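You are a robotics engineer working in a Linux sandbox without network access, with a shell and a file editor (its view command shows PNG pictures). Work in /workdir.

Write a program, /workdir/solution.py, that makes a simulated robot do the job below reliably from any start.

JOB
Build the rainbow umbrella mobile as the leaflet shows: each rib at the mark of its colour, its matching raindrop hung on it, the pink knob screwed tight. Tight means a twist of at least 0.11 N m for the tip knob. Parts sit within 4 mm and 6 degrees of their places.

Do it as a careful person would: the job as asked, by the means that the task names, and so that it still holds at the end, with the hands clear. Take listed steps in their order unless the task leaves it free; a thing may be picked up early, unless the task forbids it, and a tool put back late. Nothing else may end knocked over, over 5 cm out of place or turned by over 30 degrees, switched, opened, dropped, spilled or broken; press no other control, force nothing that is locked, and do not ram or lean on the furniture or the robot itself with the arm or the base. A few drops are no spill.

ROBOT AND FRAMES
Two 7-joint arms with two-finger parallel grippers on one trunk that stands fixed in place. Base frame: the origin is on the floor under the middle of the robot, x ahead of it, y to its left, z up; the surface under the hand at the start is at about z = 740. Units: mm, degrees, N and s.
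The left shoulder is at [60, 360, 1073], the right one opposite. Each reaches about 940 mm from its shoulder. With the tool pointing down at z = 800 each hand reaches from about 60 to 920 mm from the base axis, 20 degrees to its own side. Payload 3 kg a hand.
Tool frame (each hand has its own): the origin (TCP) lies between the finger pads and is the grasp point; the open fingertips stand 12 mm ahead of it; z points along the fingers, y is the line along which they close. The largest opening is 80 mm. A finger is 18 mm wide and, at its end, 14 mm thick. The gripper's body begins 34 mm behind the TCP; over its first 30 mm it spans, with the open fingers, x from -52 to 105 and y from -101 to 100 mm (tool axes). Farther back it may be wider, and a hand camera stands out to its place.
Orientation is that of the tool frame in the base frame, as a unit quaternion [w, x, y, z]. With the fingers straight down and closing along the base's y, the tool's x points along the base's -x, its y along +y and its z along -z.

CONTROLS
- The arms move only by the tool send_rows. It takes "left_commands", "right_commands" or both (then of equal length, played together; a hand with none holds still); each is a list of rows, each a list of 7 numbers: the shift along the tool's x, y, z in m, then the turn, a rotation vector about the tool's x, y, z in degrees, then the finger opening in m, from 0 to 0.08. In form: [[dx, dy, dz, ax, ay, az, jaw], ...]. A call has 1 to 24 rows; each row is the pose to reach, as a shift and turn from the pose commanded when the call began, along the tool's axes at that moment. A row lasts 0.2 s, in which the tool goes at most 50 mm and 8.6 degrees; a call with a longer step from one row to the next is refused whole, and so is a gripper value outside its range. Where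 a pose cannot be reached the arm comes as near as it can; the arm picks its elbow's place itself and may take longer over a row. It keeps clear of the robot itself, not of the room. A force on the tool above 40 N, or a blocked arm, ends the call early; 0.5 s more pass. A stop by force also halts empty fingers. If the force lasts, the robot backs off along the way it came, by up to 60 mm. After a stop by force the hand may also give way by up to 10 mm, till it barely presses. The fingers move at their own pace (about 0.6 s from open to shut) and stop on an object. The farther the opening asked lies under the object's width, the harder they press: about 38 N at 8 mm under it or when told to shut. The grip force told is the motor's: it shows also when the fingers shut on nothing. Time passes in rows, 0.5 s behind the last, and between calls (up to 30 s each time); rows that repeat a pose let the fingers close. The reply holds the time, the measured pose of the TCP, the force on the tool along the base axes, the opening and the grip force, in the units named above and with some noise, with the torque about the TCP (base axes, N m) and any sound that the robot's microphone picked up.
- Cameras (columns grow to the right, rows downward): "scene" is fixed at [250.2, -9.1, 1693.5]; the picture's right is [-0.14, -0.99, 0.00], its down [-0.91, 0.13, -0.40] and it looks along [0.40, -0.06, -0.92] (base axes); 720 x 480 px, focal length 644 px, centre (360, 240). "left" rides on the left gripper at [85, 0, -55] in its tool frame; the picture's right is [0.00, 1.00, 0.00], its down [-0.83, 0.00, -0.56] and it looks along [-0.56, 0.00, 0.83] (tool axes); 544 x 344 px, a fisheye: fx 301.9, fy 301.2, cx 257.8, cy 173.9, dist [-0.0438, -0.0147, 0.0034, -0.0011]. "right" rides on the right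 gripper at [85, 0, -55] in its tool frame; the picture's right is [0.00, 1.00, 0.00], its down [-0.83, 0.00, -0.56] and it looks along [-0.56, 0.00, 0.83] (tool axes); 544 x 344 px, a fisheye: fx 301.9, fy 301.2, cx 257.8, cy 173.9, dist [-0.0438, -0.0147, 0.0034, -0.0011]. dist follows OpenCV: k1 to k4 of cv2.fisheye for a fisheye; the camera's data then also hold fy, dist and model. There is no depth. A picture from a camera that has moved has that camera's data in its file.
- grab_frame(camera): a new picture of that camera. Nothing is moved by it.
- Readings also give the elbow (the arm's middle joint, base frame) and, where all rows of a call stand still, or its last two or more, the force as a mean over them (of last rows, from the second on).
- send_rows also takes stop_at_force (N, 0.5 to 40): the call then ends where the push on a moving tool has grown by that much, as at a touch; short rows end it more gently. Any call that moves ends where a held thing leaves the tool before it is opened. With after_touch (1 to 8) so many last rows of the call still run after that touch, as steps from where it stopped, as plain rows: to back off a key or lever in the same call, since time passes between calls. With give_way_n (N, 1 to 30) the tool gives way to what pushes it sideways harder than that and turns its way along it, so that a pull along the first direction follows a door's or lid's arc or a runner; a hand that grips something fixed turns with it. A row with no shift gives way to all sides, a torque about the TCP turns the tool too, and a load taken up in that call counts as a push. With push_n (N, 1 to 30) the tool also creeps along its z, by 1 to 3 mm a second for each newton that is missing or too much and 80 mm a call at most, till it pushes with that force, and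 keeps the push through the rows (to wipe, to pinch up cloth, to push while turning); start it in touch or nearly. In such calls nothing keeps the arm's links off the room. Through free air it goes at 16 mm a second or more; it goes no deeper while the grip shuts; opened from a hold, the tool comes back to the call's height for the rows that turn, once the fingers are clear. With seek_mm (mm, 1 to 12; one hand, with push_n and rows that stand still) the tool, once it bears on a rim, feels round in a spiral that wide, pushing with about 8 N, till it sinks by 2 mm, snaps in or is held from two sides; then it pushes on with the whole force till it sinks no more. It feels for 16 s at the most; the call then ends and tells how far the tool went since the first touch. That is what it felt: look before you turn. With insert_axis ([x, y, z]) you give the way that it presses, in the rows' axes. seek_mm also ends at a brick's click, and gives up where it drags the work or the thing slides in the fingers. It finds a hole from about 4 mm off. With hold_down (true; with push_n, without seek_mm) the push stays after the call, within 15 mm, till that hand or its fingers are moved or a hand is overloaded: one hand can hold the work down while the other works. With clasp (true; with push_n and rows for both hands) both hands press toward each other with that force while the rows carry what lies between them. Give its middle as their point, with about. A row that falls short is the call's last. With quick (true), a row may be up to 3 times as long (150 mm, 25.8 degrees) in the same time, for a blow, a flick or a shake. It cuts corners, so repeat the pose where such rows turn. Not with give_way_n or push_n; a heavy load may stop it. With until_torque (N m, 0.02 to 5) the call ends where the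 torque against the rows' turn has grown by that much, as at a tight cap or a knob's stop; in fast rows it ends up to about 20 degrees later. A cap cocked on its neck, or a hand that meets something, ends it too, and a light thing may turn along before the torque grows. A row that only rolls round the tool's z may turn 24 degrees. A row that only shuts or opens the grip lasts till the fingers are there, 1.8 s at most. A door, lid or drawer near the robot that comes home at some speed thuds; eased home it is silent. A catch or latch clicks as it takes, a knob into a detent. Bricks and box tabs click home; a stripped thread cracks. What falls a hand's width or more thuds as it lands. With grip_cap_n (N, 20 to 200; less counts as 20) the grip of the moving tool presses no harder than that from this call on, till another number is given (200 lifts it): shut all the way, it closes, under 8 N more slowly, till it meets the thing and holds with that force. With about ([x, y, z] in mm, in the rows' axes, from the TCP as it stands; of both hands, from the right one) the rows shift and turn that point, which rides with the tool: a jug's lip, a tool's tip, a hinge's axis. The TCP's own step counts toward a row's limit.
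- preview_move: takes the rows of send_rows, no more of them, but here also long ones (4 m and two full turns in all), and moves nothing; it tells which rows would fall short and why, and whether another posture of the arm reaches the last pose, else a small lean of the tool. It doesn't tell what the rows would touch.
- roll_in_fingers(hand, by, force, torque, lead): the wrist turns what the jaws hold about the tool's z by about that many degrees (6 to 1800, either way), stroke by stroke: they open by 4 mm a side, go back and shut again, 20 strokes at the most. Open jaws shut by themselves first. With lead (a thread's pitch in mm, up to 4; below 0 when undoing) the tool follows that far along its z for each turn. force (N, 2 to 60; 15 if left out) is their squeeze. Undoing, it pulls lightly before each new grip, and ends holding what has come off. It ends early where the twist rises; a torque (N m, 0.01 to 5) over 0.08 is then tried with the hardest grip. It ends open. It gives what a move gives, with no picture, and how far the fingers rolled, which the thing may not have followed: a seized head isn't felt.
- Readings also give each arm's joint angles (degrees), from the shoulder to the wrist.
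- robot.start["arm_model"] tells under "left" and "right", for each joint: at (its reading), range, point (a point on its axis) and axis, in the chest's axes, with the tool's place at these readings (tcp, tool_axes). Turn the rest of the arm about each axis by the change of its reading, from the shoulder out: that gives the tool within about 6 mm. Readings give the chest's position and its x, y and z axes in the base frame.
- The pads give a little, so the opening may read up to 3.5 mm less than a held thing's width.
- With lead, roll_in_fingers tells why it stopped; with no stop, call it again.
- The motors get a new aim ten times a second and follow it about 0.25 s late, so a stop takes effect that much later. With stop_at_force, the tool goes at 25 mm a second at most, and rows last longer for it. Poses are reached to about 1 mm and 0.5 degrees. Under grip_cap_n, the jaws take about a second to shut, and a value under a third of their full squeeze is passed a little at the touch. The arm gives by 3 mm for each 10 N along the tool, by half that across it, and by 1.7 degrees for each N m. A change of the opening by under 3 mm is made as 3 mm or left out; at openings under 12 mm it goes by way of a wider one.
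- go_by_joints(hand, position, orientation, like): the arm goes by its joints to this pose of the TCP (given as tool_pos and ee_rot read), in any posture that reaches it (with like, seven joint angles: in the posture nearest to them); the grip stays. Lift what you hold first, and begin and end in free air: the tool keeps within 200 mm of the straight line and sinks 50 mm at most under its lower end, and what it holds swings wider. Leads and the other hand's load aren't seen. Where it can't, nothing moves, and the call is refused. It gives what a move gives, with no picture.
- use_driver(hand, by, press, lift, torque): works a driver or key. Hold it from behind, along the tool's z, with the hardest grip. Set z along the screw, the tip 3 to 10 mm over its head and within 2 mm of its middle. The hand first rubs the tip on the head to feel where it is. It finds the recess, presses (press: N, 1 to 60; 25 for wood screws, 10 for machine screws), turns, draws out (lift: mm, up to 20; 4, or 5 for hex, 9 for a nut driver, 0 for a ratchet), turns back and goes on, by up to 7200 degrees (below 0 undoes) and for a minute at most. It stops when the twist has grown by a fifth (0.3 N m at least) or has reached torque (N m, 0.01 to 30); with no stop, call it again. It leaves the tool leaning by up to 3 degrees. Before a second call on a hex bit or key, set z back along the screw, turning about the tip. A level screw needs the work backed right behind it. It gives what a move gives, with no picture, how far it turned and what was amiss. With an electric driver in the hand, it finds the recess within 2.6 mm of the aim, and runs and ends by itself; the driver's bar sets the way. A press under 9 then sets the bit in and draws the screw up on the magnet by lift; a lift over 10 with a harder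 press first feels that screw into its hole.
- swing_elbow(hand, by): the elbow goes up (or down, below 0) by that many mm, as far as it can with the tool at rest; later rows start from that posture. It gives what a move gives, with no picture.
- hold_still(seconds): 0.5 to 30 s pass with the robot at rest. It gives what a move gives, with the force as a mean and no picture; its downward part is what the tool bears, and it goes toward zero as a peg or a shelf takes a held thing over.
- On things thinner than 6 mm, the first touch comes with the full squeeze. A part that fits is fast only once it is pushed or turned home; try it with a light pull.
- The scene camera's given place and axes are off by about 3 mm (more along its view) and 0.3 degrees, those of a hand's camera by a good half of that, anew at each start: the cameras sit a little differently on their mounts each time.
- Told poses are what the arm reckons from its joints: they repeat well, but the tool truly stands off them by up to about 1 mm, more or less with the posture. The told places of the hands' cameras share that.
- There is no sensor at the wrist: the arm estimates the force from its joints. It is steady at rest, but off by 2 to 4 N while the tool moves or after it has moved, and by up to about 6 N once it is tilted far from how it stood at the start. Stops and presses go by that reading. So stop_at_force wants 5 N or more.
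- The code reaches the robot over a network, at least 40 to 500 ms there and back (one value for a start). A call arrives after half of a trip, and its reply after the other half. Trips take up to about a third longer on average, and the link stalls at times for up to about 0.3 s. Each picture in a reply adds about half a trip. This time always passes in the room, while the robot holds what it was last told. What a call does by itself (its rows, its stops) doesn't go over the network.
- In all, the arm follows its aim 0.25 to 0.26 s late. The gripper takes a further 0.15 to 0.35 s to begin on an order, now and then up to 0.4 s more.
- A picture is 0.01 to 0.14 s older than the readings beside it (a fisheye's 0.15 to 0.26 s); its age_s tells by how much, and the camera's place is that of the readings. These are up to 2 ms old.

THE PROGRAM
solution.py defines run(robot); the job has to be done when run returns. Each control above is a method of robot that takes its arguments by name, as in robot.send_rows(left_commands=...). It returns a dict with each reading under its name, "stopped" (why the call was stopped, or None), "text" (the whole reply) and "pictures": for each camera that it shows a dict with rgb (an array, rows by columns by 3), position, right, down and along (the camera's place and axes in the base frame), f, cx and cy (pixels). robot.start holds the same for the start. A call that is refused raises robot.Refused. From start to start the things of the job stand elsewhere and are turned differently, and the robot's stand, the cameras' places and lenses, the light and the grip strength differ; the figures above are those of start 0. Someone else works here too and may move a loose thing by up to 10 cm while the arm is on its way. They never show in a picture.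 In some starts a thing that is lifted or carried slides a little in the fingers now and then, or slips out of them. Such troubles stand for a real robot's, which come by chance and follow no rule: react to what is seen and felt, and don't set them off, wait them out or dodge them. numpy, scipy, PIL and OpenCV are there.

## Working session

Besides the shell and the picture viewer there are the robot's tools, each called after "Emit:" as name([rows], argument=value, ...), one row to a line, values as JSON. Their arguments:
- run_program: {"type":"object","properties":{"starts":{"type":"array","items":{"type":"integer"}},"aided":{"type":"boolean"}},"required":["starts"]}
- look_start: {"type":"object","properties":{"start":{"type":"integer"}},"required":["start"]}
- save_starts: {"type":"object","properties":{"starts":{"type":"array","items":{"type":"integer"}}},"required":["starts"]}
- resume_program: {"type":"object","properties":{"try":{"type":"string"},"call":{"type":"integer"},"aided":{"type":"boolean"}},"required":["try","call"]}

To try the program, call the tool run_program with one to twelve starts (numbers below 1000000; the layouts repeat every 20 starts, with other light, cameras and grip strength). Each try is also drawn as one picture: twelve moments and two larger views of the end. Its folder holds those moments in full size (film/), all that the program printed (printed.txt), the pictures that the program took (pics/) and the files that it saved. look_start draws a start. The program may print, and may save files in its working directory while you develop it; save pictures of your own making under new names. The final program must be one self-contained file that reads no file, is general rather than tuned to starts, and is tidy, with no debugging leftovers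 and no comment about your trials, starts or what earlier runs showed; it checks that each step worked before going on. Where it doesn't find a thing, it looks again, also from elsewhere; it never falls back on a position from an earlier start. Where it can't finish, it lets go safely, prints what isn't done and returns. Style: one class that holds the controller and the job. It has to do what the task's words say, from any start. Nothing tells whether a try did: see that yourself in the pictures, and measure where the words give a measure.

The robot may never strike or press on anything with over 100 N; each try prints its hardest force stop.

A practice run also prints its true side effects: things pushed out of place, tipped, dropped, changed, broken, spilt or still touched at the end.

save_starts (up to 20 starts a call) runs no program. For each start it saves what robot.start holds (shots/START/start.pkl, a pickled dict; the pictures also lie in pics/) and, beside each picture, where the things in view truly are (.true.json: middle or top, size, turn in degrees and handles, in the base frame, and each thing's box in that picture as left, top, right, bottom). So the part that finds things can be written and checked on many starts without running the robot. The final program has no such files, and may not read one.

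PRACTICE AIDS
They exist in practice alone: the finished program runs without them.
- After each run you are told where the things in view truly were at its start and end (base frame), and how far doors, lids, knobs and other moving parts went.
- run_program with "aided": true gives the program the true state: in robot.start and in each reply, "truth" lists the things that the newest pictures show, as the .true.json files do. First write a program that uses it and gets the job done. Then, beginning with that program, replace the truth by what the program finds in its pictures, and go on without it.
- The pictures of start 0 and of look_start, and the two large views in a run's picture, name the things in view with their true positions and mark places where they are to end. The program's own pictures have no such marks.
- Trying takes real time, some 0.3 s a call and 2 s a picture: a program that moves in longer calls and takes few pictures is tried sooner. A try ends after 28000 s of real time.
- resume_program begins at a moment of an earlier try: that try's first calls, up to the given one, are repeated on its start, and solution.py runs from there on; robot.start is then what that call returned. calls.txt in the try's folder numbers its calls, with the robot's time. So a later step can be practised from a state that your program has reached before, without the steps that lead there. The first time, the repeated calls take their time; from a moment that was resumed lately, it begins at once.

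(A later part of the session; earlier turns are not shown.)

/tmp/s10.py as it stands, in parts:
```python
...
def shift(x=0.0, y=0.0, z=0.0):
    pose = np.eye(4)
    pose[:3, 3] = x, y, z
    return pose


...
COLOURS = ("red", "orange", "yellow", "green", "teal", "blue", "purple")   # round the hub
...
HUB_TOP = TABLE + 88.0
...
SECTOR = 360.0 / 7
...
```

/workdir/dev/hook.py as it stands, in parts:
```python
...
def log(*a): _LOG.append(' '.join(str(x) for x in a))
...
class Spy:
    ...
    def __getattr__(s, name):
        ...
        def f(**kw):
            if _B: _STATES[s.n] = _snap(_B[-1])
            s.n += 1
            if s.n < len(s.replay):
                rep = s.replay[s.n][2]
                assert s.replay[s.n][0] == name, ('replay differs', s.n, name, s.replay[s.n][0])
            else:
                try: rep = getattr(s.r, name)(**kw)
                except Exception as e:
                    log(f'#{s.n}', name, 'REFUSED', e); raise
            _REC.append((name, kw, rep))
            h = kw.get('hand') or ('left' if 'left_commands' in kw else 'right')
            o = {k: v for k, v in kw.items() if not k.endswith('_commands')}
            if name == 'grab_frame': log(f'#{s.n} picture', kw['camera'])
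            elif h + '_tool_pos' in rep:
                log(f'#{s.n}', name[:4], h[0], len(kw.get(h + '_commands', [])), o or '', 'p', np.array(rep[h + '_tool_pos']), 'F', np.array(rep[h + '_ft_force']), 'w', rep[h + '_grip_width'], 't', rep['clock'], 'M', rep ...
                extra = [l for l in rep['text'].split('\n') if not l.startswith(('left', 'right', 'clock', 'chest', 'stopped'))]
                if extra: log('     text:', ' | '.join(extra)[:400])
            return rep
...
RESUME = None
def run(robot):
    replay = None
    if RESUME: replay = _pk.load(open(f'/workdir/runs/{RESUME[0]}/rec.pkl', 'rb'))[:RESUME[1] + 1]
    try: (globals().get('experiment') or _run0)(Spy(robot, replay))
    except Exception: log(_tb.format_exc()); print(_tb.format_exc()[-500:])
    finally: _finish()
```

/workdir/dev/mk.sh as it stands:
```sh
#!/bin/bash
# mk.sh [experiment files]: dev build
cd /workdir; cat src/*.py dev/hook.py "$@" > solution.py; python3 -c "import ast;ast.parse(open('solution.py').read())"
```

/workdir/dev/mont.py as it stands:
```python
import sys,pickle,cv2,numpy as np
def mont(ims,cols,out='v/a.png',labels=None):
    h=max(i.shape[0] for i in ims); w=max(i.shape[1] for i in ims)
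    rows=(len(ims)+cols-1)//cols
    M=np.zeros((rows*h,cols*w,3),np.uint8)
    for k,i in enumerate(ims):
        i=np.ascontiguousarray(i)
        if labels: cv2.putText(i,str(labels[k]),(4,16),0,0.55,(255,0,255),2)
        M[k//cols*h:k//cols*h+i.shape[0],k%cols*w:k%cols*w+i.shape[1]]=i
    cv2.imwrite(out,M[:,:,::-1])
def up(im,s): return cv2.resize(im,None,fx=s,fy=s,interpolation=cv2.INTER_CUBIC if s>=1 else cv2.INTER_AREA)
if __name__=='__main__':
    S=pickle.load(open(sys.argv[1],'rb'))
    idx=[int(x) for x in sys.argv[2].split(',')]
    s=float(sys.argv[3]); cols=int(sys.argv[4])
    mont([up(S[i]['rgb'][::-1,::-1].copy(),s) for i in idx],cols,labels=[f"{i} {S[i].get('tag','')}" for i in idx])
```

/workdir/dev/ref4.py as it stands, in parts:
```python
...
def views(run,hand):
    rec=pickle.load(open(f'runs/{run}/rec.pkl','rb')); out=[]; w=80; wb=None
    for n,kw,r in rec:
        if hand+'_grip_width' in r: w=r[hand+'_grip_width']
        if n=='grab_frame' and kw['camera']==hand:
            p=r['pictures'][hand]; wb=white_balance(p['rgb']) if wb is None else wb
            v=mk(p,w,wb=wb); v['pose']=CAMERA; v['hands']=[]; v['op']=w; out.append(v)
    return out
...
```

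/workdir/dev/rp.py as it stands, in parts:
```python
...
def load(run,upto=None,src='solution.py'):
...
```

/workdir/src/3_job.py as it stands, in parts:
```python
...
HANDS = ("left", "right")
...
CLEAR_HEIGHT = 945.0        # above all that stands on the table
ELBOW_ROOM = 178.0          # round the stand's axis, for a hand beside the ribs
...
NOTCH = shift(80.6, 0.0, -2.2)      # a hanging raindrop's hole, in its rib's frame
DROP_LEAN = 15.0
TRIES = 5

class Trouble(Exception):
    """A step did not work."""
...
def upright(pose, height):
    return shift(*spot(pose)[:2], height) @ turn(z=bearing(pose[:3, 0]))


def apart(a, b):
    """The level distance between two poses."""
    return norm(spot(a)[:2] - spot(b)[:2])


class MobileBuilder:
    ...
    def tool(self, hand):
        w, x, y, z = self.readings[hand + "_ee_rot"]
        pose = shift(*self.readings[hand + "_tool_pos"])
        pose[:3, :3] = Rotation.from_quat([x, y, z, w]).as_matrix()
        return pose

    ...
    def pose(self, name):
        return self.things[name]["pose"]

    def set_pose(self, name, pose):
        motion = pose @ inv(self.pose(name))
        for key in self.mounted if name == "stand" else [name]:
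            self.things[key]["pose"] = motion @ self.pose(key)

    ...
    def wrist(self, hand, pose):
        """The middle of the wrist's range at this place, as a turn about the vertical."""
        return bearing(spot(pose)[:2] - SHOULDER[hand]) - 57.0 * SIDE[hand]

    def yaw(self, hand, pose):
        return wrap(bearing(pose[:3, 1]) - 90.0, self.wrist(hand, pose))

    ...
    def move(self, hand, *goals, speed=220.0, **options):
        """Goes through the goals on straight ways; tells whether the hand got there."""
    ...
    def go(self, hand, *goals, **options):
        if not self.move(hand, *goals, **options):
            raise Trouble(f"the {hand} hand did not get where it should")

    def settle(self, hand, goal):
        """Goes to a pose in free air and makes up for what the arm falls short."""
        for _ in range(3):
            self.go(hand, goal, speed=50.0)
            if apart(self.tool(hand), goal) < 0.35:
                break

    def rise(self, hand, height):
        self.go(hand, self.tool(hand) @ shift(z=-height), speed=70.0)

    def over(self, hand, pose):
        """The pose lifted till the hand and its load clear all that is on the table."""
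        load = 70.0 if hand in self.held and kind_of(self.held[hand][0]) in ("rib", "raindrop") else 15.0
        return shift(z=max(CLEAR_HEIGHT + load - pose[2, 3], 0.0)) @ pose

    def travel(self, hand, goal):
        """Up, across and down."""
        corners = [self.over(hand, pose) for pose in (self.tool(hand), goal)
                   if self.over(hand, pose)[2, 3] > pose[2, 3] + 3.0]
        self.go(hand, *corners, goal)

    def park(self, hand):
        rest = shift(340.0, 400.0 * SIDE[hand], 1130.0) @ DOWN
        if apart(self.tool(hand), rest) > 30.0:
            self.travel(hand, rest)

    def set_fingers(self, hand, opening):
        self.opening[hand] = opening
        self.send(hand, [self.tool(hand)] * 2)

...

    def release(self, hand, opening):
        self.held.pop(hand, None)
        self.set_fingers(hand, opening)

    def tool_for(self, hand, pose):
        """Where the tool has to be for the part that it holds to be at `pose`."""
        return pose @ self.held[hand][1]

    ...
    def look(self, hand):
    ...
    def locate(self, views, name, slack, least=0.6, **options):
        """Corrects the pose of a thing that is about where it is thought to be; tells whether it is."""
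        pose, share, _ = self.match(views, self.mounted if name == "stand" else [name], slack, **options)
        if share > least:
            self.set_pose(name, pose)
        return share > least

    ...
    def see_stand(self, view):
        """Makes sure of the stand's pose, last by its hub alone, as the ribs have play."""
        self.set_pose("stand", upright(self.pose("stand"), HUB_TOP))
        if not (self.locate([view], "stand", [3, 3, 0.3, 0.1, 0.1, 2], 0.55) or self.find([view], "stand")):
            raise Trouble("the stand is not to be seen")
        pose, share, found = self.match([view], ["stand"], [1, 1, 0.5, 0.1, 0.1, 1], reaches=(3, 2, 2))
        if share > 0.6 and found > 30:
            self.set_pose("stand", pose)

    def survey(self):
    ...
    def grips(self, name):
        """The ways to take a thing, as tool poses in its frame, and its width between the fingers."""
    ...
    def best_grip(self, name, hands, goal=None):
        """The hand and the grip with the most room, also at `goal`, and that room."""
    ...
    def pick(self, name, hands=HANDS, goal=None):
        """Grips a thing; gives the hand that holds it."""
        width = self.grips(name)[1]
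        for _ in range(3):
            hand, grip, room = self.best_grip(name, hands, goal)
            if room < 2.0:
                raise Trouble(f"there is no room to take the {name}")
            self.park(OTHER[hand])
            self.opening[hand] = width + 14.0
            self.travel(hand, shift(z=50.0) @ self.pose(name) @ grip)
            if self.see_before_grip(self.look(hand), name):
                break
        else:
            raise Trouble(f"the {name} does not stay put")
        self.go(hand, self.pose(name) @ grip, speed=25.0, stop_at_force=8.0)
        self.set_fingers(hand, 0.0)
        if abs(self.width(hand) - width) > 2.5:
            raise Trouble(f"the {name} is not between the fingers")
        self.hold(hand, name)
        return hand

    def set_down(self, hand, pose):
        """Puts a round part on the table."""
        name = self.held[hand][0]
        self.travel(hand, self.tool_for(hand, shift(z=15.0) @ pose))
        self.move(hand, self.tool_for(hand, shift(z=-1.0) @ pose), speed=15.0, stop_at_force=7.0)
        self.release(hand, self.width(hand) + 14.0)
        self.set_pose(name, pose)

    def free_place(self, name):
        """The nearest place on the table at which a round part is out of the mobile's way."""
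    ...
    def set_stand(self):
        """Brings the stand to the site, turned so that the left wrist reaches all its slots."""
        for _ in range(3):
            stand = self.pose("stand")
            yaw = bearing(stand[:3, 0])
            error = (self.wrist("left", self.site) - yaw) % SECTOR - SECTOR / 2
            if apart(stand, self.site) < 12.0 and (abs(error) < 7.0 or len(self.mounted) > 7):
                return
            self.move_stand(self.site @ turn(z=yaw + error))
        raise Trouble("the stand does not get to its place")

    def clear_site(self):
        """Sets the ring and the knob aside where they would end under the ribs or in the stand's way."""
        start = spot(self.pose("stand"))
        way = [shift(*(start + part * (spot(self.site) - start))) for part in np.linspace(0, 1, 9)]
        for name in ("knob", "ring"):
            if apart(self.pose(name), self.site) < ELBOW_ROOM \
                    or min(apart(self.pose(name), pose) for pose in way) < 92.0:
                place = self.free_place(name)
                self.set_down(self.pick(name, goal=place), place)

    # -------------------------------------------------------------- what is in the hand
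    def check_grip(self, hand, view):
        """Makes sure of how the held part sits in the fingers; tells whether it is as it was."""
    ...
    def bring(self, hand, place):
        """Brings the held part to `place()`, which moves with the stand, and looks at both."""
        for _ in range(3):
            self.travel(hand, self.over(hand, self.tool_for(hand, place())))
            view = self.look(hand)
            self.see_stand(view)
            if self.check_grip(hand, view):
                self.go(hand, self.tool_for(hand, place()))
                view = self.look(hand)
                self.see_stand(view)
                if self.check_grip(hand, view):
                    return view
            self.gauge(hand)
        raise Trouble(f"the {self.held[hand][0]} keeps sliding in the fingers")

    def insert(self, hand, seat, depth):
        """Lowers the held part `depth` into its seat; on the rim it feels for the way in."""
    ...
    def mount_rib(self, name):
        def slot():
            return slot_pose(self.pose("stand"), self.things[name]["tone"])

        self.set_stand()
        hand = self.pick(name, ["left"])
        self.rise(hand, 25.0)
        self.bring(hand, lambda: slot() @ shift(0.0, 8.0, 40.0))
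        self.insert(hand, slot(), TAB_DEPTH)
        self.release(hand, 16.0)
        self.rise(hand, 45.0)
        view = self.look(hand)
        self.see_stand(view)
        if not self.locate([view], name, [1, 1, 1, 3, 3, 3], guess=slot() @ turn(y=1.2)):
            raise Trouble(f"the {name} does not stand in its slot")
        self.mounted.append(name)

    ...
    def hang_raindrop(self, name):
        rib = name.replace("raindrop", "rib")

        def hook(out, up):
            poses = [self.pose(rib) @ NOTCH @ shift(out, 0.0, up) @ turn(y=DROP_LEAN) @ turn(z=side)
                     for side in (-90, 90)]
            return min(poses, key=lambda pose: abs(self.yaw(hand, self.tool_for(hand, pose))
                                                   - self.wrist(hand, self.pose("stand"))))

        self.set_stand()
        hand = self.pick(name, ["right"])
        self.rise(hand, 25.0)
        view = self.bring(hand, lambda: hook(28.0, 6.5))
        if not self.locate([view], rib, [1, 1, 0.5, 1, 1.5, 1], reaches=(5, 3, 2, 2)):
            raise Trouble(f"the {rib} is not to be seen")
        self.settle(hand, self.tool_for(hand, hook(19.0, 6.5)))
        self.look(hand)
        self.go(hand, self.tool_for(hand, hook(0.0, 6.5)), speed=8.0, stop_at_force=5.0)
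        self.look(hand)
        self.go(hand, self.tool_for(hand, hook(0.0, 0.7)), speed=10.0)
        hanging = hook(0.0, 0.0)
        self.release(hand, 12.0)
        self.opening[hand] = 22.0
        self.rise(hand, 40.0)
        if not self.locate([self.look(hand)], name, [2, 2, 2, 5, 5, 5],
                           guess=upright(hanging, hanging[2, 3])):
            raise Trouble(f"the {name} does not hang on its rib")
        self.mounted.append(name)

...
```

```bash
cd /workdir; python3 - <<'E'
s=open('src/3_job.py').read()
def rep(a,b,c=1):
    global s
    assert a in s,a
    s=s.replace(a,b)
rep("""            if apart(self.tool(hand), goal) < 0.35:
""","""            if apart(self.tool(hand), goal) < 0.4 and abs(self.tool(hand)[2, 3] - goal[2, 3]) < 0.8:
""")
rep("""        self.set_pose("stand", upright(self.pose("stand"), HUB_TOP))
        if not (self.locate([view], "stand", [3, 3, 0.3, 0.1, 0.1, 2], 0.55)""","""        self.set_pose("stand", upright(self.pose("stand"), HUB_TOP))
        if not (self.locate([view], "stand", [3, 3, 0.8, 0.1, 0.1, 2], 0.55)""")
rep("""            error = (self.wrist("left", self.site) - yaw) % SECTOR - SECTOR / 2
            if apart(stand, self.site) < 12.0 and (abs(error) < 7.0 or len(self.mounted) > 7):
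""","""            error = ((self.wrist("left", self.site) - yaw) % SECTOR - SECTOR / 2) * (len(self.mounted) < 8)
            if apart(stand, self.site) < 15.0 and abs(error) < 8.0:
""")
rep("""            view = self.look(hand)
            self.see_stand(view)
            if self.check_grip(hand, view):
                self.go(hand, self.tool_for(hand, place()))
                view = self.look(hand)
                self.see_stand(view)
                if self.check_grip(hand, view):
                    return view
""","""            views = [self.look(hand)]
            self.see_stand(views[0])
            if self.check_grip(hand, views[0]):
                self.go(hand, self.tool_for(hand, place()))
                views.append(self.look(hand))
                self.see_stand(views[1])
                if self.check_grip(hand, views[1]):
                    return views
""")
a=s.index("        view = self.bring(hand, lambda: hook(28.0"); b=s.index("def run(robot)")
s=s[:a]+'''        views = self.bring(hand, lambda: hook(28.0, 6.2))
        if not self.locate(views, rib, [2, 2, 2, 2, 3, 2], reaches=(5, 3, 2, 2)):
            raise Trouble(f"the {rib} is not to be seen")
        self.settle(hand, self.tool_for(hand, hook(19.0, 6.2)))
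        self.move(hand, self.tool_for(hand, hook(0.0, 6.2)), speed=8.0, stop_at_force=6.0)
        self.locate([self.look(hand)], rib, [4, 0.5, 0.3, 0.2, 0.2, 0.5], reaches=(20, 10, 5, 3, 2))
        if abs((inv(self.pose(rib) @ NOTCH) @ self.pose(name))[0, 3]) > 2.0:
            self.go(hand, shift(*self.pose(rib)[:3, 0] * 28.0) @ self.tool(hand), speed=12.0)
            raise Trouble(f"the {name} did not go over its hook")
        self.go(hand, self.tool_for(hand, hook(0.0, 0.5)), speed=10.0)
        hanging = hook(0.0, 0.0)
        self.release(hand, 12.0)
        self.opening[hand] = 22.0
        self.rise(hand, 40.0)
        if not self.locate([self.look(hand)], name, [2, 2, 2, 5, 5, 5],
                           guess=upright(hanging, hanging[2, 3])):
            raise Trouble(f"the {name} does not hang on its rib")
        self.mounted.append(name)

    def recover(self):
        """Gets the hands clear after a step that did not work."""
        for hand in HANDS:
            if hand in self.held and (self.width(hand) < 1.5 or self.held[hand][0] == "stand"):
                del self.held[hand]
            if self.tool(hand)[2, 3] < CLEAR_HEIGHT:
                if hand not in self.held:
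                    self.set_fingers(hand, min(self.width(hand) + 8.0, 80.0))
                self.move(hand, self.over(hand, self.tool(hand)), speed=60.0)

    def attempt(self, step, name):
        """Does a step, anew where it goes wrong; tells whether it worked."""
        for _ in range(TRIES):
            try:
                step(name)
                return True
            except (Trouble, self.robot.Refused) as trouble:
                print(f"{name}: {trouble}")
                self.recover()
        return False

    def run(self):
        self.survey()
        steps = [(self.clear_site, "knob"), (self.clear_site, "ring")]
        steps += [(self.mount_rib, colour + " rib") for colour in COLOURS]
        steps += [(self.put_ring, "ring"), (self.screw_knob, "knob")]
        steps += [(self.hang_raindrop, colour + " raindrop") for colour in COLOURS]
        for step, name in steps:
            if not self.attempt(step, name):
                for hand in list(self.held):
                    self.release(hand, 40.0)
        for hand in HANDS:
            self.park(hand)


'''+s[b:]
rep('''    def clear_site(self):
        """Sets the ring and the knob aside where they would end under the ribs or in the stand's way."""
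''','''    def clear_site(self, name):
        """Sets the ring or the knob aside where it would end under the ribs or in the stand's way."""
''')
rep('''        for name in ("knob", "ring"):
            if apart(self.pose(name), self.site) < ELBOW_ROOM \\
                    or min(apart(self.pose(name), pose) for pose in way) < 92.0:
                place = self.free_place(name)
                self.set_down(self.pick(name, goal=place), place)
''','''        if self.holder(name) or apart(self.pose(name), self.site) < ELBOW_ROOM \\
                or min(apart(self.pose(name), pose) for pose in way) < 92.0:
            place = self.free_place(name)
            self.set_down(self.pick(name, goal=place), place)
''')
rep('''        width = self.grips(name)[1]
        for _ in range(3):
''','''        if self.holder(name):
            return self.holder(name)
        width = self.grips(name)[1]
        for _ in range(3):
''')
rep('''    def release(self, hand, opening):''','''    def holder(self, name):
        return next((hand for hand, (key, _) in self.held.items() if key == name), None)

    def release(self, hand, opening):''')
rep('''        self.set_stand()
        hand = self.pick(name, ["left"])
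        self.rise(hand, 25.0)
''','''        if not self.held:
            self.set_stand()
        hand = self.pick(name, ["left"])
        self.rise(hand, 25.0)
''')
rep('''        self.set_stand()
        hand = self.pick(name, ["right"])''','''        if not self.held:
            self.set_stand()
        hand = self.pick(name, ["right"])''')
rep('''        self.travel(hand, self.tool_for(hand, shift(z=15.0) @ pose))
''','''        self.travel(hand, self.tool_for(hand, shift(z=15.0) @ pose))
        self.check_grip(hand, self.look(hand))
''')
rep("TRIES = 5","TRIES = 2")
open('src/3_job.py','w').write(s)
h=open('dev/hook.py').read()
h+='''
_print0 = print
def print(*a): log('PRINT', *a); _print0(*a)
_att0 = MobileBuilder.attempt
def _att(self, step, *a): log('=====', step.__name__, *a); return _att0(self, step, *a)
MobileBuilder.attempt = _att
_fes0 = far_end_shift
def far_end_shift(view, item):
    r = _fes0(view, item); log('   far end', None if r is None else view['tool'][:3, :3].T @ r); return r
'''
h=h.replace("if name == 'grab_frame': log(f'#{s.n} picture', kw['camera'])","if name == 'grab_frame': log(f'#{s.n} picture', kw['camera'], *[l for l in rep['text'].split('\\n') if l.startswith('heard')])")
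h=h.replace("'M', rep[h + '_moment'][2], 'STOP ' + str(rep['stopped'])[:90] if","'STOP ' + str(rep['stopped'])[:90] if").replace("'w', rep[h + '_grip_width'],","'M', rep[h + '_moment'][2], 'w', rep[h + '_grip_width'],")
h=h.replace("h = kw.get('hand') or ('left' if 'left_commands' in kw else 'right')","h = s.h = kw.get('hand') or ('left' if 'left_commands' in kw else 'right' if 'right_commands' in kw else s.h)").replace("s.n = 0\n","s.n = 0; s.h = 'left'\n")
open('dev/hook.py','w').write(h)
E
dev/mk.sh; cat > dev/plan.py <<'E'
"""offline: run the program on recorded surveys, print the plan for ring / knob / stand"""
import sys,glob; sys.path.insert(0,'dev')
from rp import *
for run in sys.argv[1:]:
    G=load(run,upto=11); print(run,*[l for l in G['_LOG'] if 'PRINT' in l or 'Trace' in l])
    b=G['_B'][-1]
    print(' site',G['brief'](b.site)[:2],*[(n,G['brief'](b.pose(n))[:2]) for n in ('stand','ring','knob')])
    for n in ('knob','ring','stand'):
        try:
            pl=b.free_place(n) if n!='stand' else b.site@G['turn'](z=G['bearing'](b.pose(n)[:3,0]))
            h,g,r=b.best_grip(n,G['HANDS'],pl); print('  ',n,G['brief'](pl)[:2],h,round(b.yaw(h,b.pose(n)@g)),round(r,1))
        except Exception as e: print('  ',n,repr(e))
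E
python3 dev/plan.py 009_start7 009_start11 008_start0
```

```text
replay ended: EOFError()
009_start7
 site [616.8 -87.3] ('stand', array([664.2, -96. ])) ('ring', array([537.6, -11.3])) ('knob', array([ 538.9, -115.9]))
   knob [ 549.2 -287.3] right -30 6.7
   ring [549.2 112.7] left -30 -9.6
   stand [616.8 -87.3] right 2 113.9
knob: there is no room to take the knob
knob: there is no room to take the knob
ring: there is no room to take the ring
ring: there is no room to take the ring
replay ended: EOFError()
009_start11 PRINT knob: there is no room to take the knob PRINT knob: there is no room to take the knob PRINT ring: there is no room to take the ring PRINT ring: there is no room to take the ring
 site [550.1 -37.6] ('stand', array([556.8, -76. ])) ('ring', array([627.8,  63.9])) ('knob', array([ 452.6, -121.3]))
   knob [ 450.1 -197.6] right -15 1.6
   ring [450.1 122.4] right 60 -2.0
   stand [550.1 -37.6] right 3 94.3
replay ended: Trouble('the left hand did not get where it should')
008_start0Traceback (most recent call last):
  File "/workdir/dev/plan.py", line 7, in <module>
    print(' site',G['brief'](b.site)[:2],*[(n,G['brief'](b.pose(n))[:2]) for n in ('stand','ring','knob')])
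                  ~~~~~~~~~~^^^^^^^^
  File "<string>", line 1167, in brief
  File "<string>", line 42, in spot
TypeError: 'NoneType' object is not subscriptable
```

```bash
cd /workdir && ls && ls src dev && wc -l src/*.py && cat src/1_geometry.py
```

```text
dev
pics
runs
shots
solution.py
src
start0
v
dev:
base.py
cal1.py
cal2.py
e1.py
e2.py
e3.py
e4.py
f1.py
geo.py
hook.py
k1.py
k2.py
lay.py
mk.sh
mont.py
o1.py
o2.py
ov.py
plan.py
ref1.py
ref2.py
ref3.py
ref4.py
ref5.py
rp.py
t0.py
t1.py
t2.py
t3.py
t4.py
t5.py
x1.py
x2.py
x3.py
x4.py

src:
1_geometry.py
2_vision.py
3_job.py
  236 src/1_geometry.py
  288 src/2_vision.py
  618 src/3_job.py
 1142 total
"""Builds the rainbow umbrella mobile: ribs, crown ring, knob, raindrops.

Everything is found with the two hand cameras. Outline models of the parts are fitted to the
edges in the pictures, first coarsely from above and then from close by before each grip and
each placing. Poses are 4 x 4 matrices; units are mm, degrees, N and s.
"""
import cv2
import numpy as np
from numpy.linalg import inv, norm
from scipy.optimize import linear_sum_assignment
from scipy.spatial.transform import Rotation


# ------------------------------------------------------------------ poses

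def shift(x=0.0, y=0.0, z=0.0):
    pose = np.eye(4)
    pose[:3, 3] = x, y, z
    return pose


def turn(x=0.0, y=0.0, z=0.0):
    """The pose turned by the rotation vector x, y, z."""
    pose = np.eye(4)
    pose[:3, :3] = Rotation.from_rotvec([x, y, z], degrees=True).as_matrix()
    return pose


def twist(step):
    return shift(*step[:3]) @ turn(*step[3:])


def untwist(pose):
    return np.r_[pose[:3, 3], Rotation.from_matrix(pose[:3, :3]).as_rotvec(degrees=True)]


def carry(pose, points):
    return np.asarray(points, float) @ pose[:3, :3].T + pose[:3, 3]


def spot(pose):
    return pose[:3, 3]


def bearing(vector):
    return np.degrees(np.arctan2(vector[1], vector[0]))


def wrap(angle, middle=0.0):
    return (angle - middle + 180.0) % 360.0 - 180.0 + middle


def lean(pose):
    """The angle between a pose's z and the vertical."""
    return np.degrees(np.arccos(np.clip(abs(pose[2, 2]), 0.0, 1.0)))


def unit(vectors):
    return vectors / np.maximum(norm(vectors, axis=-1, keepdims=True), 1e-9)


def arc(x, z, radius, first, last, count):
    angles = np.radians(np.linspace(first, last, count))
    return [(x + radius * np.cos(a), z + radius * np.sin(a)) for a in angles]


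DOWN = turn(y=180.0)        # fingers down, hand camera toward the robot


# ------------------------------------------------------------------ shapes
# A shape has edge samples (point, tangent, the normals of the two faces that meet there and
# the outward direction), solids that hide what lies behind them, and points on its skin.

def shape(edges=(), solids=(), skin=()):
    return {"edges": np.array(edges, float).reshape(-1, 5, 3), "solids": list(solids),
            "skin": np.array(skin, float).reshape(-1, 3)}


def box(low, high):
    """A solid: its pose, its corners and no outline."""
    return np.eye(4), np.minimum(low, high), np.maximum(low, high), None


def prism(loops, half, pose=np.eye(4)):
    """A solid with an outline in x and z (four cells a mm) that reaches `half` along y."""
    low, high = np.min(loops[0], 0), np.max(loops[0], 0)
    cells = np.zeros(np.ceil((high - low)[::-1] * 4 + 1).astype(int), np.uint8)
    cv2.fillPoly(cells, [np.int32(np.round((np.array(p) - low) * 4)) for p in loops], 1)
    return pose, np.array([low[0], -half, low[1]]), np.array([high[0], half, high[1]]), cells


def cylinder(radius, bottom, top):
    return prism([arc(0, 0, radius, 0, 360, 33)], (top - bottom) / 2,
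                 shift(z=(top + bottom) / 2) @ turn(x=90))


def along(a, b, step):
    """Points on a line, each in the middle of a piece about `step` long."""
    a, b = np.array(a, float), np.array(b, float)
    count = max(1, round(norm(b - a) / step))
    return [a + (b - a) * (k + 0.5) / count for k in range(count)]


def marking(a, b, outward, facing, step=1.5):
    """Edge samples of a line that shows wherever it isn't hidden."""
    tangent, facing = unit(np.subtract(b, a)), np.array(facing, float)
    return [(p, tangent, facing, -facing, outward) for p in along(a, b, step)]


def plate(loops, half=2.0):
    """A flat part: an outline (counterclockwise) with holes (clockwise) in x and z."""
    edges, y = [], np.array([0.0, 1.0, 0.0])
    for loop in loops:
        corners = np.array([(x, 0.0, z) for x, z in loop])
        tangents = unit(np.roll(corners, -1, 0) - corners)
        walls = np.cross(y, tangents)
        for k, (a, b) in enumerate(zip(corners, np.roll(corners, -1, 0))):
            for p in along(a, b, 2.0):
                edges += [(p + side * half * y, tangents[k], walls[k], side * y, walls[k] + side * y)
                          for side in (-1, 1)]
            if walls[k] @ tangents[k - 1] > 0.05:
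                edges += [(a + part * half * y, y, walls[k - 1], walls[k], walls[k - 1] + walls[k])
                          for part in (-0.45, -0.15, 0.15, 0.45)]
    skin = np.array([edge[0] for edge in edges])[::3]
    return shape(edges, [prism(loops, half)], skin)


def lathe(profile, solids, facets=48):
    """A round part: a profile (radius, height), counterclockwise, turned about z."""
    edges, corners = [], np.array([(r, 0.0, z) for r, z in profile])
    tangents = unit(np.diff(corners, axis=0))
    walls = np.cross([0.0, 1.0, 0.0], tangents)
    before, after = turn(z=-180 / facets), turn(z=180 / facets)
    for k, wall in enumerate(walls):
        edges += [(p, tangents[k], carry(before, wall), carry(after, wall), wall)
                  for p in along(corners[k], corners[k + 1], 1.5)]
        if k:
            edges.append((corners[k], (0, 1, 0), walls[k - 1], wall, walls[k - 1] + wall))
    edges = np.concatenate([carry(turn(z=360 * k / facets), edges) for k in range(facets)])
    return shape(edges, solids, edges[::7, 0])


def ring_shape():
    """The crown ring, from the middle of its bottom; its hole shows as a darker spot."""
    ring = lathe([(0, 0), (RING_RADIUS, 0), (RING_RADIUS, RING_HEIGHT), (0, RING_HEIGHT)],
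                 [cylinder(RING_RADIUS - 0.2, 0, RING_HEIGHT - 0.1)])
    rim = marking((3.25, -0.5, RING_HEIGHT), (3.25, 0.5, RING_HEIGHT), (1, 0, 0), (0, 0, 1))
    hole = [carry(turn(z=angle), rim) for angle in range(0, 360, 20)]
    return {**ring, "edges": np.concatenate([ring["edges"], *hole])}


def hub_shape():
    """The stand, from the middle of its hub's top; x points at the red mark."""
    up, edges, tones = (0, 0, 1), [], []
    inner, outer, half = SLOT_RADIUS - 6.6, SLOT_RADIUS + 6.6, 2.75
    slot = marking((inner, -1.5, 0), (inner, 1.5, 0), (-1, 0, 0), up, 1.0)
    mark = []
    for side in (-1, 1):
        slot += marking((inner + 1, side * half, 0), (outer - 1, side * half, 0), (0, side, 0), up)
        mark += list(carry(turn(z=side * 21.75), marking((30, 0, 0), (36, 0, 0), (0, side, 0), up)))
    for angle in (-19, -16, -13, -10, 10, 13, 16, 19):
        mark += list(carry(turn(z=angle), marking((28.7, -1, 0), (28.7, 1, 0), (-1, 0, 0), up, 2)))
    for k in range(7):
        edges += list(carry(turn(z=k * SECTOR), slot + mark))
        tones += [DARK] * len(slot) + [k] * len(mark)
    drums = [(65, -88, -74), (38, -16, -0.5), (7, 0, POST_TOP), (2.5, POST_TOP, STUD_TOP)]
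    skin = [(x, y, top) for radius, _, top in drums for x, y in arc(0, 0, radius, 0, 345, 24)]
    return {**shape(edges, [cylinder(*drum) for drum in drums[1:]], skin), "tones": np.array(tones)}


def pads_shape(opening):
    """The black finger pads in the tool frame."""
    edges, front = [], (1, 0, 0)
    for side in (-1, 1):
        def y(depth):
            return side * (opening / 2 + depth)
        edges += marking((8.8, y(9.4), -3), (8.8, y(9.4), 9), (0, side, 0), front, 0.8)
        edges += marking((8.8, y(2), 10.45), (8.8, y(8), 10.45), (0, 0, 1), front, 0.8)
        edges += marking((-7, y(8.3), -4.3), (7, y(8.3), -4.3), (0, side, 0), (0, 0, -1), 1.2)
        edges += marking((-8.8, y(2), -4.3), (-8.8, y(7), -4.3), (-1, 0, 0), (0, 0, -1), 0.8)
    return shape(edges)


def hand_shape(opening):
    """The gripper with its camera, as boxes in the tool frame."""
    solids = [box((-27, -102, -130), (27, 102, -34)), box((-53, -22, -130), (0, 22, -42)),
              box((-56, -56, -260), (56, 56, -105))]
    for side in (-1, 1):
        gap = side * opening / 2
        solids += [box((-9.5, gap, -5), (9.5, gap + side * 14.5, 12.5)),
                   box((-10, gap + side * 7, -12), (10, gap + side * 20, -3)),
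                   box((-11.5, gap + side * 10, -36), (11.5, gap + side * 26, -12))]
    return shape(solids=solids + [box((30, -19, -110), (106, 19, -38))])


def rack_shape(length, width):
    x, y = np.meshgrid(np.linspace(-length / 2, length / 2, 25), np.linspace(-width / 2, width / 2, 13))
    return shape(solids=[box((-length / 2, -width / 2, -RACK_HEIGHT), (length / 2, width / 2, 0))],
                 skin=np.stack([x, y, 0 * x], -1))


COLOURS = ("red", "orange", "yellow", "green", "teal", "blue", "purple")   # round the hub
HUES = np.array([1.0, 25.0, 48.0, 117.0, 178.0, 222.0, 268.0, 338.0])      # these and pink
PINK, DARK = 7, 8

TABLE = 740.0
RACK_HEIGHT = 17.0
HUB_TOP = TABLE + 88.0
POST_TOP, RING_SEAT, KNOB_SEAT, STUD_TOP = 57.0, 58.0, 70.0, 79.0      # over the hub
SLOT_RADIUS = 21.0
SECTOR = 360.0 / 7
TAB_DEPTH = 14.0
RING_RADIUS, RING_HEIGHT = 18.5, 12.0

# A rib: from the middle of its tab's root, x toward the hook. A raindrop: from its hole.
RIB_OUTLINE = [(-12, 0), (-6, 0), (-6, -12.6), (-4.6, -TAB_DEPTH), (4.6, -TAB_DEPTH), (6, -12.6), (6, 0),
               (15.4, 0), (18.5, 3.7), (23.2, 6.7), (30, 8.1), (37.3, 7.2), (43, 4.3), (46.4, 0), (49.3, 0),
               (52, 3.4), (57.4, 5.1), (63, 3.9), (66.8, 0), (91.9, 0), (93, 3), (89, 8.4), (86.4, 8.5),
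               (85.4, 5), (75.8, 5), (73.4, 13), (70.2, 19.7), (65.2, 26.6), (60.1, 32), (49.9, 39.9),
               (39.6, 45.6), (29.4, 49.9), (19.2, 53), (9, 55.4), (-1.3, 57.1), (-12, 58)]
DROP_OUTLINE = arc(0, -27, 18, 166, 374, 19) + arc(0, 35.5, 2.7, 14, 166, 4)
SHAPES = {
    "rib": plate([RIB_OUTLINE]),
    "raindrop": plate([DROP_OUTLINE, arc(0, 0, 7.3, 360, 20, 18)]),
    "ring": ring_shape(),
    "knob": lathe([(0, 0), (12.9, 0), (12.9, 12.9), (12, 16.4), (9.1, 20.3), (4.8, 23), (0, 24)],
                  [cylinder(12.7, 0, 13), cylinder(8, 13, 20)]),
    "stand": hub_shape(),
    "rib rack": rack_shape(234, 124),
    "raindrop rack": rack_shape(213, 114),
}
# Where the parts stand in their racks, from the middle of the rack's top.
RACK_PLACES = {
    "rib": [shift(35 * k, -42.5, 0) @ turn(z=90) for k in range(-3, 4)],
    "raindrop": [shift(32 * k, 32 if k % 2 else -32, 30) @ turn(z=-90) for k in range(-3, 4)],
}
```

```bash
cd /workdir && cat src/2_vision.py
```

```text
# ------------------------------------------------------------------ pictures
# A view is a white-balanced picture with its lens and the poses of its camera and its hand.
# A thing is a dict with a shape, a pose and a tone (a colour's index, PINK or DARK).

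CAMERA = shift(85.0, 0.0, -54.65) @ turn(y=-34.25) @ turn(z=90.0)      # in the tool frame


def thing(form, pose, tone=None):
    return {"shape": form, "pose": pose, "tone": tone}


def project(view, points):
    """Pixel places of points in a fisheye picture."""
    x, y, z = np.moveaxis(carry(inv(view["pose"]), points), -1, 0)
    radius = np.maximum(np.hypot(x, y), 1e-9)
    angle = np.minimum(np.arctan2(radius, z), 1.3)
    scale = angle * np.polyval([*view["dist"][::-1], 1.0], angle ** 2) / radius
    return np.stack([x * scale, y * scale], -1) * view["focal"] + view["centre"]


def in_picture(view, pixels, border=4):
    size = np.array(view["rgb"].shape[1::-1])
    return ((pixels > border) & (pixels < size - 1 - border)).all(-1) \
        & (norm(pixels - view["centre"], axis=-1) < 292)


def sample(image, pixels, how=cv2.INTER_LINEAR):
    return cv2.remap(image, pixels.astype(np.float32), None, how, borderMode=cv2.BORDER_REPLICATE)


def hidden(points, eye, things):
    """Which points lie behind the solids of these things, seen from `eye`."""
    behind = np.zeros(len(points), bool)
    for item in things:
        for pose, low, high, cells in item["shape"]["solids"]:
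            back = inv(item["pose"] @ pose)
            start, end = carry(back, points), carry(back, eye)
            if np.all((end > low) & (end < high)):
                continue
            ray = end - start + 1e-9
            a, b = (low - start) / ray, (high - start) / ray
            enter = np.maximum(np.minimum(a, b).max(1), 0.0)
            leave = np.minimum(np.maximum(a, b).min(1), 1.0)
            hit = np.flatnonzero((enter < leave) & ~behind)
            if cells is not None and len(hit):
                parts = np.linspace(enter[hit], leave[hit], 14, axis=1)[..., None]
                inside = start[hit, None] + parts * ray[hit, None]
                index = np.round((inside - low) * 4).astype(int)
                hit = hit[cells[index[..., 2], index[..., 0]].any(1)]
            behind[hit] = True
    return behind


def hue_and_saturation(rgb):
    hsv = cv2.cvtColor(np.clip(rgb, 1.0, None).astype(np.float32), cv2.COLOR_RGB2HSV)
    return hsv[..., 0], hsv[..., 1]


def likeness(rgb, tone):
    """From 0 to 1: how well colours match the hue of a tone."""
    hue, saturation = hue_and_saturation(rgb)
    width = np.array([16.0, 11.0, 13.0, 35.0, 25.0, 22.0, 28.0, 22.0])[tone]
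    return np.exp(-(wrap(hue - HUES[tone]) / width) ** 2) * np.clip((saturation - 0.12) / 0.25, 0, 1)


def white_balance(rgb):
    """The colour of the bright, nearly grey and unclipped part of a picture."""
    pixels = cv2.GaussianBlur(rgb.astype(np.float32), (0, 0), 1.0).reshape(-1, 3)
    pixels = pixels[(pixels.max(1) < 250) & (pixels.min(1) > 0.65 * pixels.max(1))]
    pixels = pixels[pixels.min(1) >= np.percentile(pixels.min(1), 60)]
    return np.median(pixels / pixels.mean(1, keepdims=True), 0)


# ------------------------------------------------------------------ fitting outlines

def match_edges(view, item, reach, others):
    """Looks for a thing's outline within `reach` pixels of where its pose puts it.

    Gives the outline's visible points, the pixels by which each moves across the edge for a mm,
    the distance to the edge found and that edge's weight (0 where there is none).
    """
    form, pose, eye = item["shape"], item["pose"], spot(view["pose"])
    edges = form["edges"] @ pose[:3, :3].T
    edges[:, 0] += spot(pose)
    sight = eye - edges[:, 0]
    keep = (edges[:, 2] * sight).sum(1) * (edges[:, 3] * sight).sum(1) < 0
    keep &= in_picture(view, project(view, edges[:, 0]))
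    keep[keep] = ~hidden(edges[keep, 0] + 0.35 * unit(edges[keep, 4]), eye, [item, *others])
    points, tones = edges[keep, 0], np.broadcast_to(form.get("tones", item["tone"]), len(keep))[keep]
    if not len(points):
        return points, points, np.zeros(0), np.zeros(0)
    pixels = project(view, points)
    slope = np.stack([project(view, points + 0.1 * axis) - pixels for axis in np.eye(3)], 2) * 10
    ahead = unit(np.einsum("nij,nj->ni", slope, edges[keep, 1]))
    across = ahead[:, ::-1] * [1, -1]
    across *= np.sign(np.einsum("ni,nij,nj->n", across, slope, edges[keep, 4]))[:, None]

    steps = np.arange(-reach - 2.0, reach + 2.01, 0.5)
    line = pixels[:, None] + steps[:, None] * across[:, None]
    profile = np.mean([sample(view["rgb"], line + k * ahead[:, None], cv2.INTER_CUBIC)
                       for k in (-0.8, 0.0, 0.8)], 0)
    strength = norm(profile[:, 4:-1] - profile[:, 1:-4], axis=2)
    strength = (strength[:, 1:] + strength[:, :-1]) / 2
    inner, outer = profile[:, :-6], profile[:, 6:]
    dark, tint = (tones == DARK)[:, None], np.minimum(tones, PINK)[:, None]
    darker = (outer.sum(2) - inner.sum(2)) / np.maximum(outer.sum(2), 30.0)
    fitting = np.where(dark, np.clip(2.5 * darker, 0, 1),
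                       np.clip(likeness(inner, tint) - 0.8 * likeness(outer, tint), 0, 1))[:, 1:-1]
    before, here, after = strength[:, :-2], strength[:, 1:-1], strength[:, 2:]
    steps = steps[4:-4]
    score = np.sqrt(here) * fitting * ((here >= before) & (here > after) & (here > 7) & (fitting > 0.15))
    best = (score * (1 - 0.5 * (steps / reach) ** 2)).argmax(1)
    at = np.arange(len(best)), best
    bend = np.minimum(before[at] - 2 * here[at] + after[at], -1e-6)
    offset = steps[best] + np.clip(0.25 * (before[at] - after[at]) / bend, -0.25, 0.25)
    return points, np.einsum("ni,nij->nj", across, slope), offset, np.minimum(score[at] / 3.5, 1.0)


def fit(views, items, slack, others=(), reaches=(6, 4, 2.5, 2), frame=None):
    """Moves things as one body till their outlines lie on the edges in the views.

    `slack` tells how far off the six coordinates of `frame` (else of the first thing) may be.
    Gives the motion in the base frame, the share of the outline found and the points found.
    """
    frame = items[0]["pose"] if frame is None else frame
    stiffness = np.diag(1.0 / np.square(slack))
    step, motion, share, found = np.zeros(6), np.eye(4), 0.0, 0
    for reach in reaches:
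        moved = [{**item, "pose": motion @ item["pose"]} for item in items]
        matches = [match_edges(view, item, reach,
                               [*view["hands"], *others, *(m for m in moved if m is not item)])
                   for view in views for item in moved]
        points, slopes, offsets, weights = (np.concatenate(part) for part in zip(*matches))
        if np.count_nonzero(weights) < 8:
            return motion, 0.0, 0
        now = motion @ frame
        rows = np.hstack([slopes @ now[:3, :3],
                          np.radians(np.cross(points - spot(now), slopes) @ now[:3, :3])])
        change = np.zeros(6)
        for scale in np.geomspace(reach, max(0.5, reach / 4), 8):
            weight = weights / (1 + ((offsets - rows @ change) / scale) ** 2) ** 2
            change = np.linalg.solve(rows.T @ (rows * weight[:, None]) + stiffness,
                                     rows.T @ (weight * offsets) - stiffness @ step)
        step = untwist(twist(step) @ twist(change))
        motion = frame @ twist(step) @ inv(frame)
        found = np.count_nonzero((weights > 0) & (abs(offsets - rows @ change) < 1.0))
        share = found / len(points)
    return motion, share, found


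def far_end_shift(view, item):
    """The shift that puts the far end of a held flat part where the hand's camera sees it, if it does."""
    points, slopes, offsets, weights = match_edges(view, item, 9, [])
    across = abs(unit(slopes) @ view["tool"][:3, 1]) < 0.5
    rows = project(view, points)[:, 1]
    end = across & (rows < rows.min(initial=1000.0) + 1.5) & (weights > 0.6)
    if np.count_nonzero(end) < 3:
        return None
    return np.median(slopes[end] * (offsets[end] / norm(slopes[end], axis=1) ** 2)[:, None], 0)


# ------------------------------------------------------------------ searching the table

CELL = 2.0
GRID = np.stack(np.meshgrid(np.arange(280, 960, CELL), np.arange(-560, 360, CELL), indexing="ij"), -1)


def plan(view, height):
    """The picture laid out on a level plane, and where it shows that plane."""
    points = np.dstack([GRID, np.full(GRID.shape[:2], height)])
    pixels, sparse = project(view, points), points[2::4, 2::4]
    behind = hidden(sparse.reshape(-1, 3), spot(view["pose"]), view["hands"]).reshape(sparse.shape[:2])
    behind = cv2.resize(cv2.dilate(behind.astype(np.uint8), np.ones((3, 3))), GRID.shape[1::-1])
    return sample(view["rgb"], pixels), in_picture(view, pixels) & (behind == 0)


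def paleness(views, height):
    """Near 0 where some view shows bare table, well below it on dark or coloured things."""
    layers = []
    for view in views:
        rgb, seen = plan(view, height)
        level = np.log(np.maximum(rgb.min(2), 12.0))
        layers.append(np.where(seen, level - np.percentile(level[seen], 75), np.nan))
    return np.array(layers)


def stencil(mask):
    return (mask / mask.sum()).astype(np.float32)


def offsets_within(radius):
    return np.mgrid[-radius:radius + 1:CELL, -radius:radius + 1:CELL]


def smooth(image, kernel):
    return cv2.filter2D(image.astype(np.float32), -1, kernel.astype(np.float32))


def peaks(score, count, apart=30):
    """The cells with the highest scores, some way apart."""
    score, cells = score.copy(), []
    for _ in range(count):
        cells.append(np.unravel_index(score.argmax(), score.shape))
        score[norm(GRID - GRID[cells[-1]], axis=2) < apart] = -np.inf
    return cells


def rack_guesses(views, form):
    """Dark oblongs of a rack's size with pale table on all four sides."""
    pale = np.nan_to_num(np.fmax.reduce(paleness(views, TABLE + RACK_HEIGHT)), nan=-0.6)
    half, (x, y), scores = form["solids"][0][2], offsets_within(150), []
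    yaws = np.arange(-18, 19, 3)
    for yaw in np.radians(yaws):
        u, v = x * np.cos(yaw) + y * np.sin(yaw), y * np.cos(yaw) - x * np.sin(yaw)
        sides = []
        for a, b, length, width in ((u, v, half[0], half[1]), (v, u, half[1], half[0])):
            for sign in (-1, 1):
                band = (abs(b) < width) & (abs(sign * a - length) < 12)
                sides.append(smooth(pale, stencil(band & (sign * a > length))
                                    - stencil(band & (sign * a < length))))
        scores.append(np.mean(sides, 0) + np.min(sides, 0))
    return [shift(*GRID[cell], TABLE + RACK_HEIGHT) @ turn(z=yaws[np.argmax(scores, 0)[cell]])
            for cell in peaks(np.max(scores, 0), 3)]


def tone_maps(views, height):
    """For each tone, how well the views agree that there is something of it at this height."""
    total, count = 0.0, 0
    for view in views:
        rgb, seen = plan(view, height)
        total, count = total + seen * likeness(rgb, np.arange(8)[:, None, None]), count + seen
    return (total / np.maximum(count, min(2, len(views)))).astype(np.float32)


def pattern_guesses(probes, height, count):
    """Level poses that bring each probe (a map, x, y) onto a high value of its map."""
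    best, yaws = np.full(GRID.shape[:2], -np.inf), np.zeros(GRID.shape[:2])
    for yaw in range(0, 360, 5):
        score = sum(np.roll(layer, -np.int32(np.round(carry(turn(z=yaw), (x, y, 0))[:2] / CELL)), (0, 1))
                    for layer, x, y in probes)
        yaws[score > best] = yaw
        best = np.maximum(best, score)
    return [shift(*GRID[cell], height) @ turn(z=yaws[cell]) for cell in peaks(best, count, 12)]


def stand_guesses(views, ribs):
    """Poses at which the hub's marks and the mounted ribs show their colours."""
    probes = []
    for height, radii in ((0, (100, 108)), (20, (50, 84)), (44, (20, 54))):
        maps = [cv2.GaussianBlur(layer, (0, 0), 1.0) for layer in tone_maps(views, HUB_TOP + height)]
        places = [(k, radius, 0) for k in ribs for radius in radii]
        places += [(k, 33, side) for k in range(7) for side in (-14, 14) if height == 0]
        probes += [(maps[k], *carry(turn(z=k * SECTOR + side), (radius, 0, 0))[:2])
                   for k, radius, side in places]
    return pattern_guesses(probes, HUB_TOP, 4)


def ring_guesses(views):
    """Dark grey discs with pale table all round."""
    x, y = offsets_within(34)
    radius, angle = np.hypot(x, y), np.degrees(np.arctan2(y, x))
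    pale = np.nan_to_num(np.fmax.reduce(paleness(views, TABLE + RING_HEIGHT / 2)), nan=-0.6)
    round_it = [smooth(pale, stencil((abs(radius - 24) < 4) & (abs(wrap(angle - a)) < 30)))
                for a in range(0, 360, 60)]
    score = np.sort(round_it, 0)[1] - smooth(pale, stencil(abs(radius - 11) < 5))
    return [shift(*GRID[cell], TABLE) for cell in peaks(score, 4)]


def knob_guesses(views):
    """Pink blobs."""
    radius = np.hypot(*offsets_within(30))
    score = smooth(tone_maps(views, TABLE + 12)[PINK], stencil(radius < 11) - stencil(abs(radius - 25) < 4))
    return [shift(*GRID[cell], TABLE) for cell in peaks(score, 4)]


def face_tones(views, item, others):
    """How well the visible face of a flat part matches each of the seven colours."""
    outline = item["shape"]["skin"] * [1, 0, 1]
    middle = outline.mean(0) + [0, 0, 12]
    points, votes = carry(item["pose"], middle + 0.75 * (outline - middle)), []
    for view in views:
        pixels = project(view, points)
        seen = in_picture(view, pixels) & ~hidden(points, spot(view["pose"]), [*view["hands"], *others])
        if seen.any():
            votes.append(likeness(sample(view["rgb"], pixels[None, seen]), np.arange(7)[:, None]))
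    return np.hstack(votes).mean(1) if votes else np.zeros(7)
```

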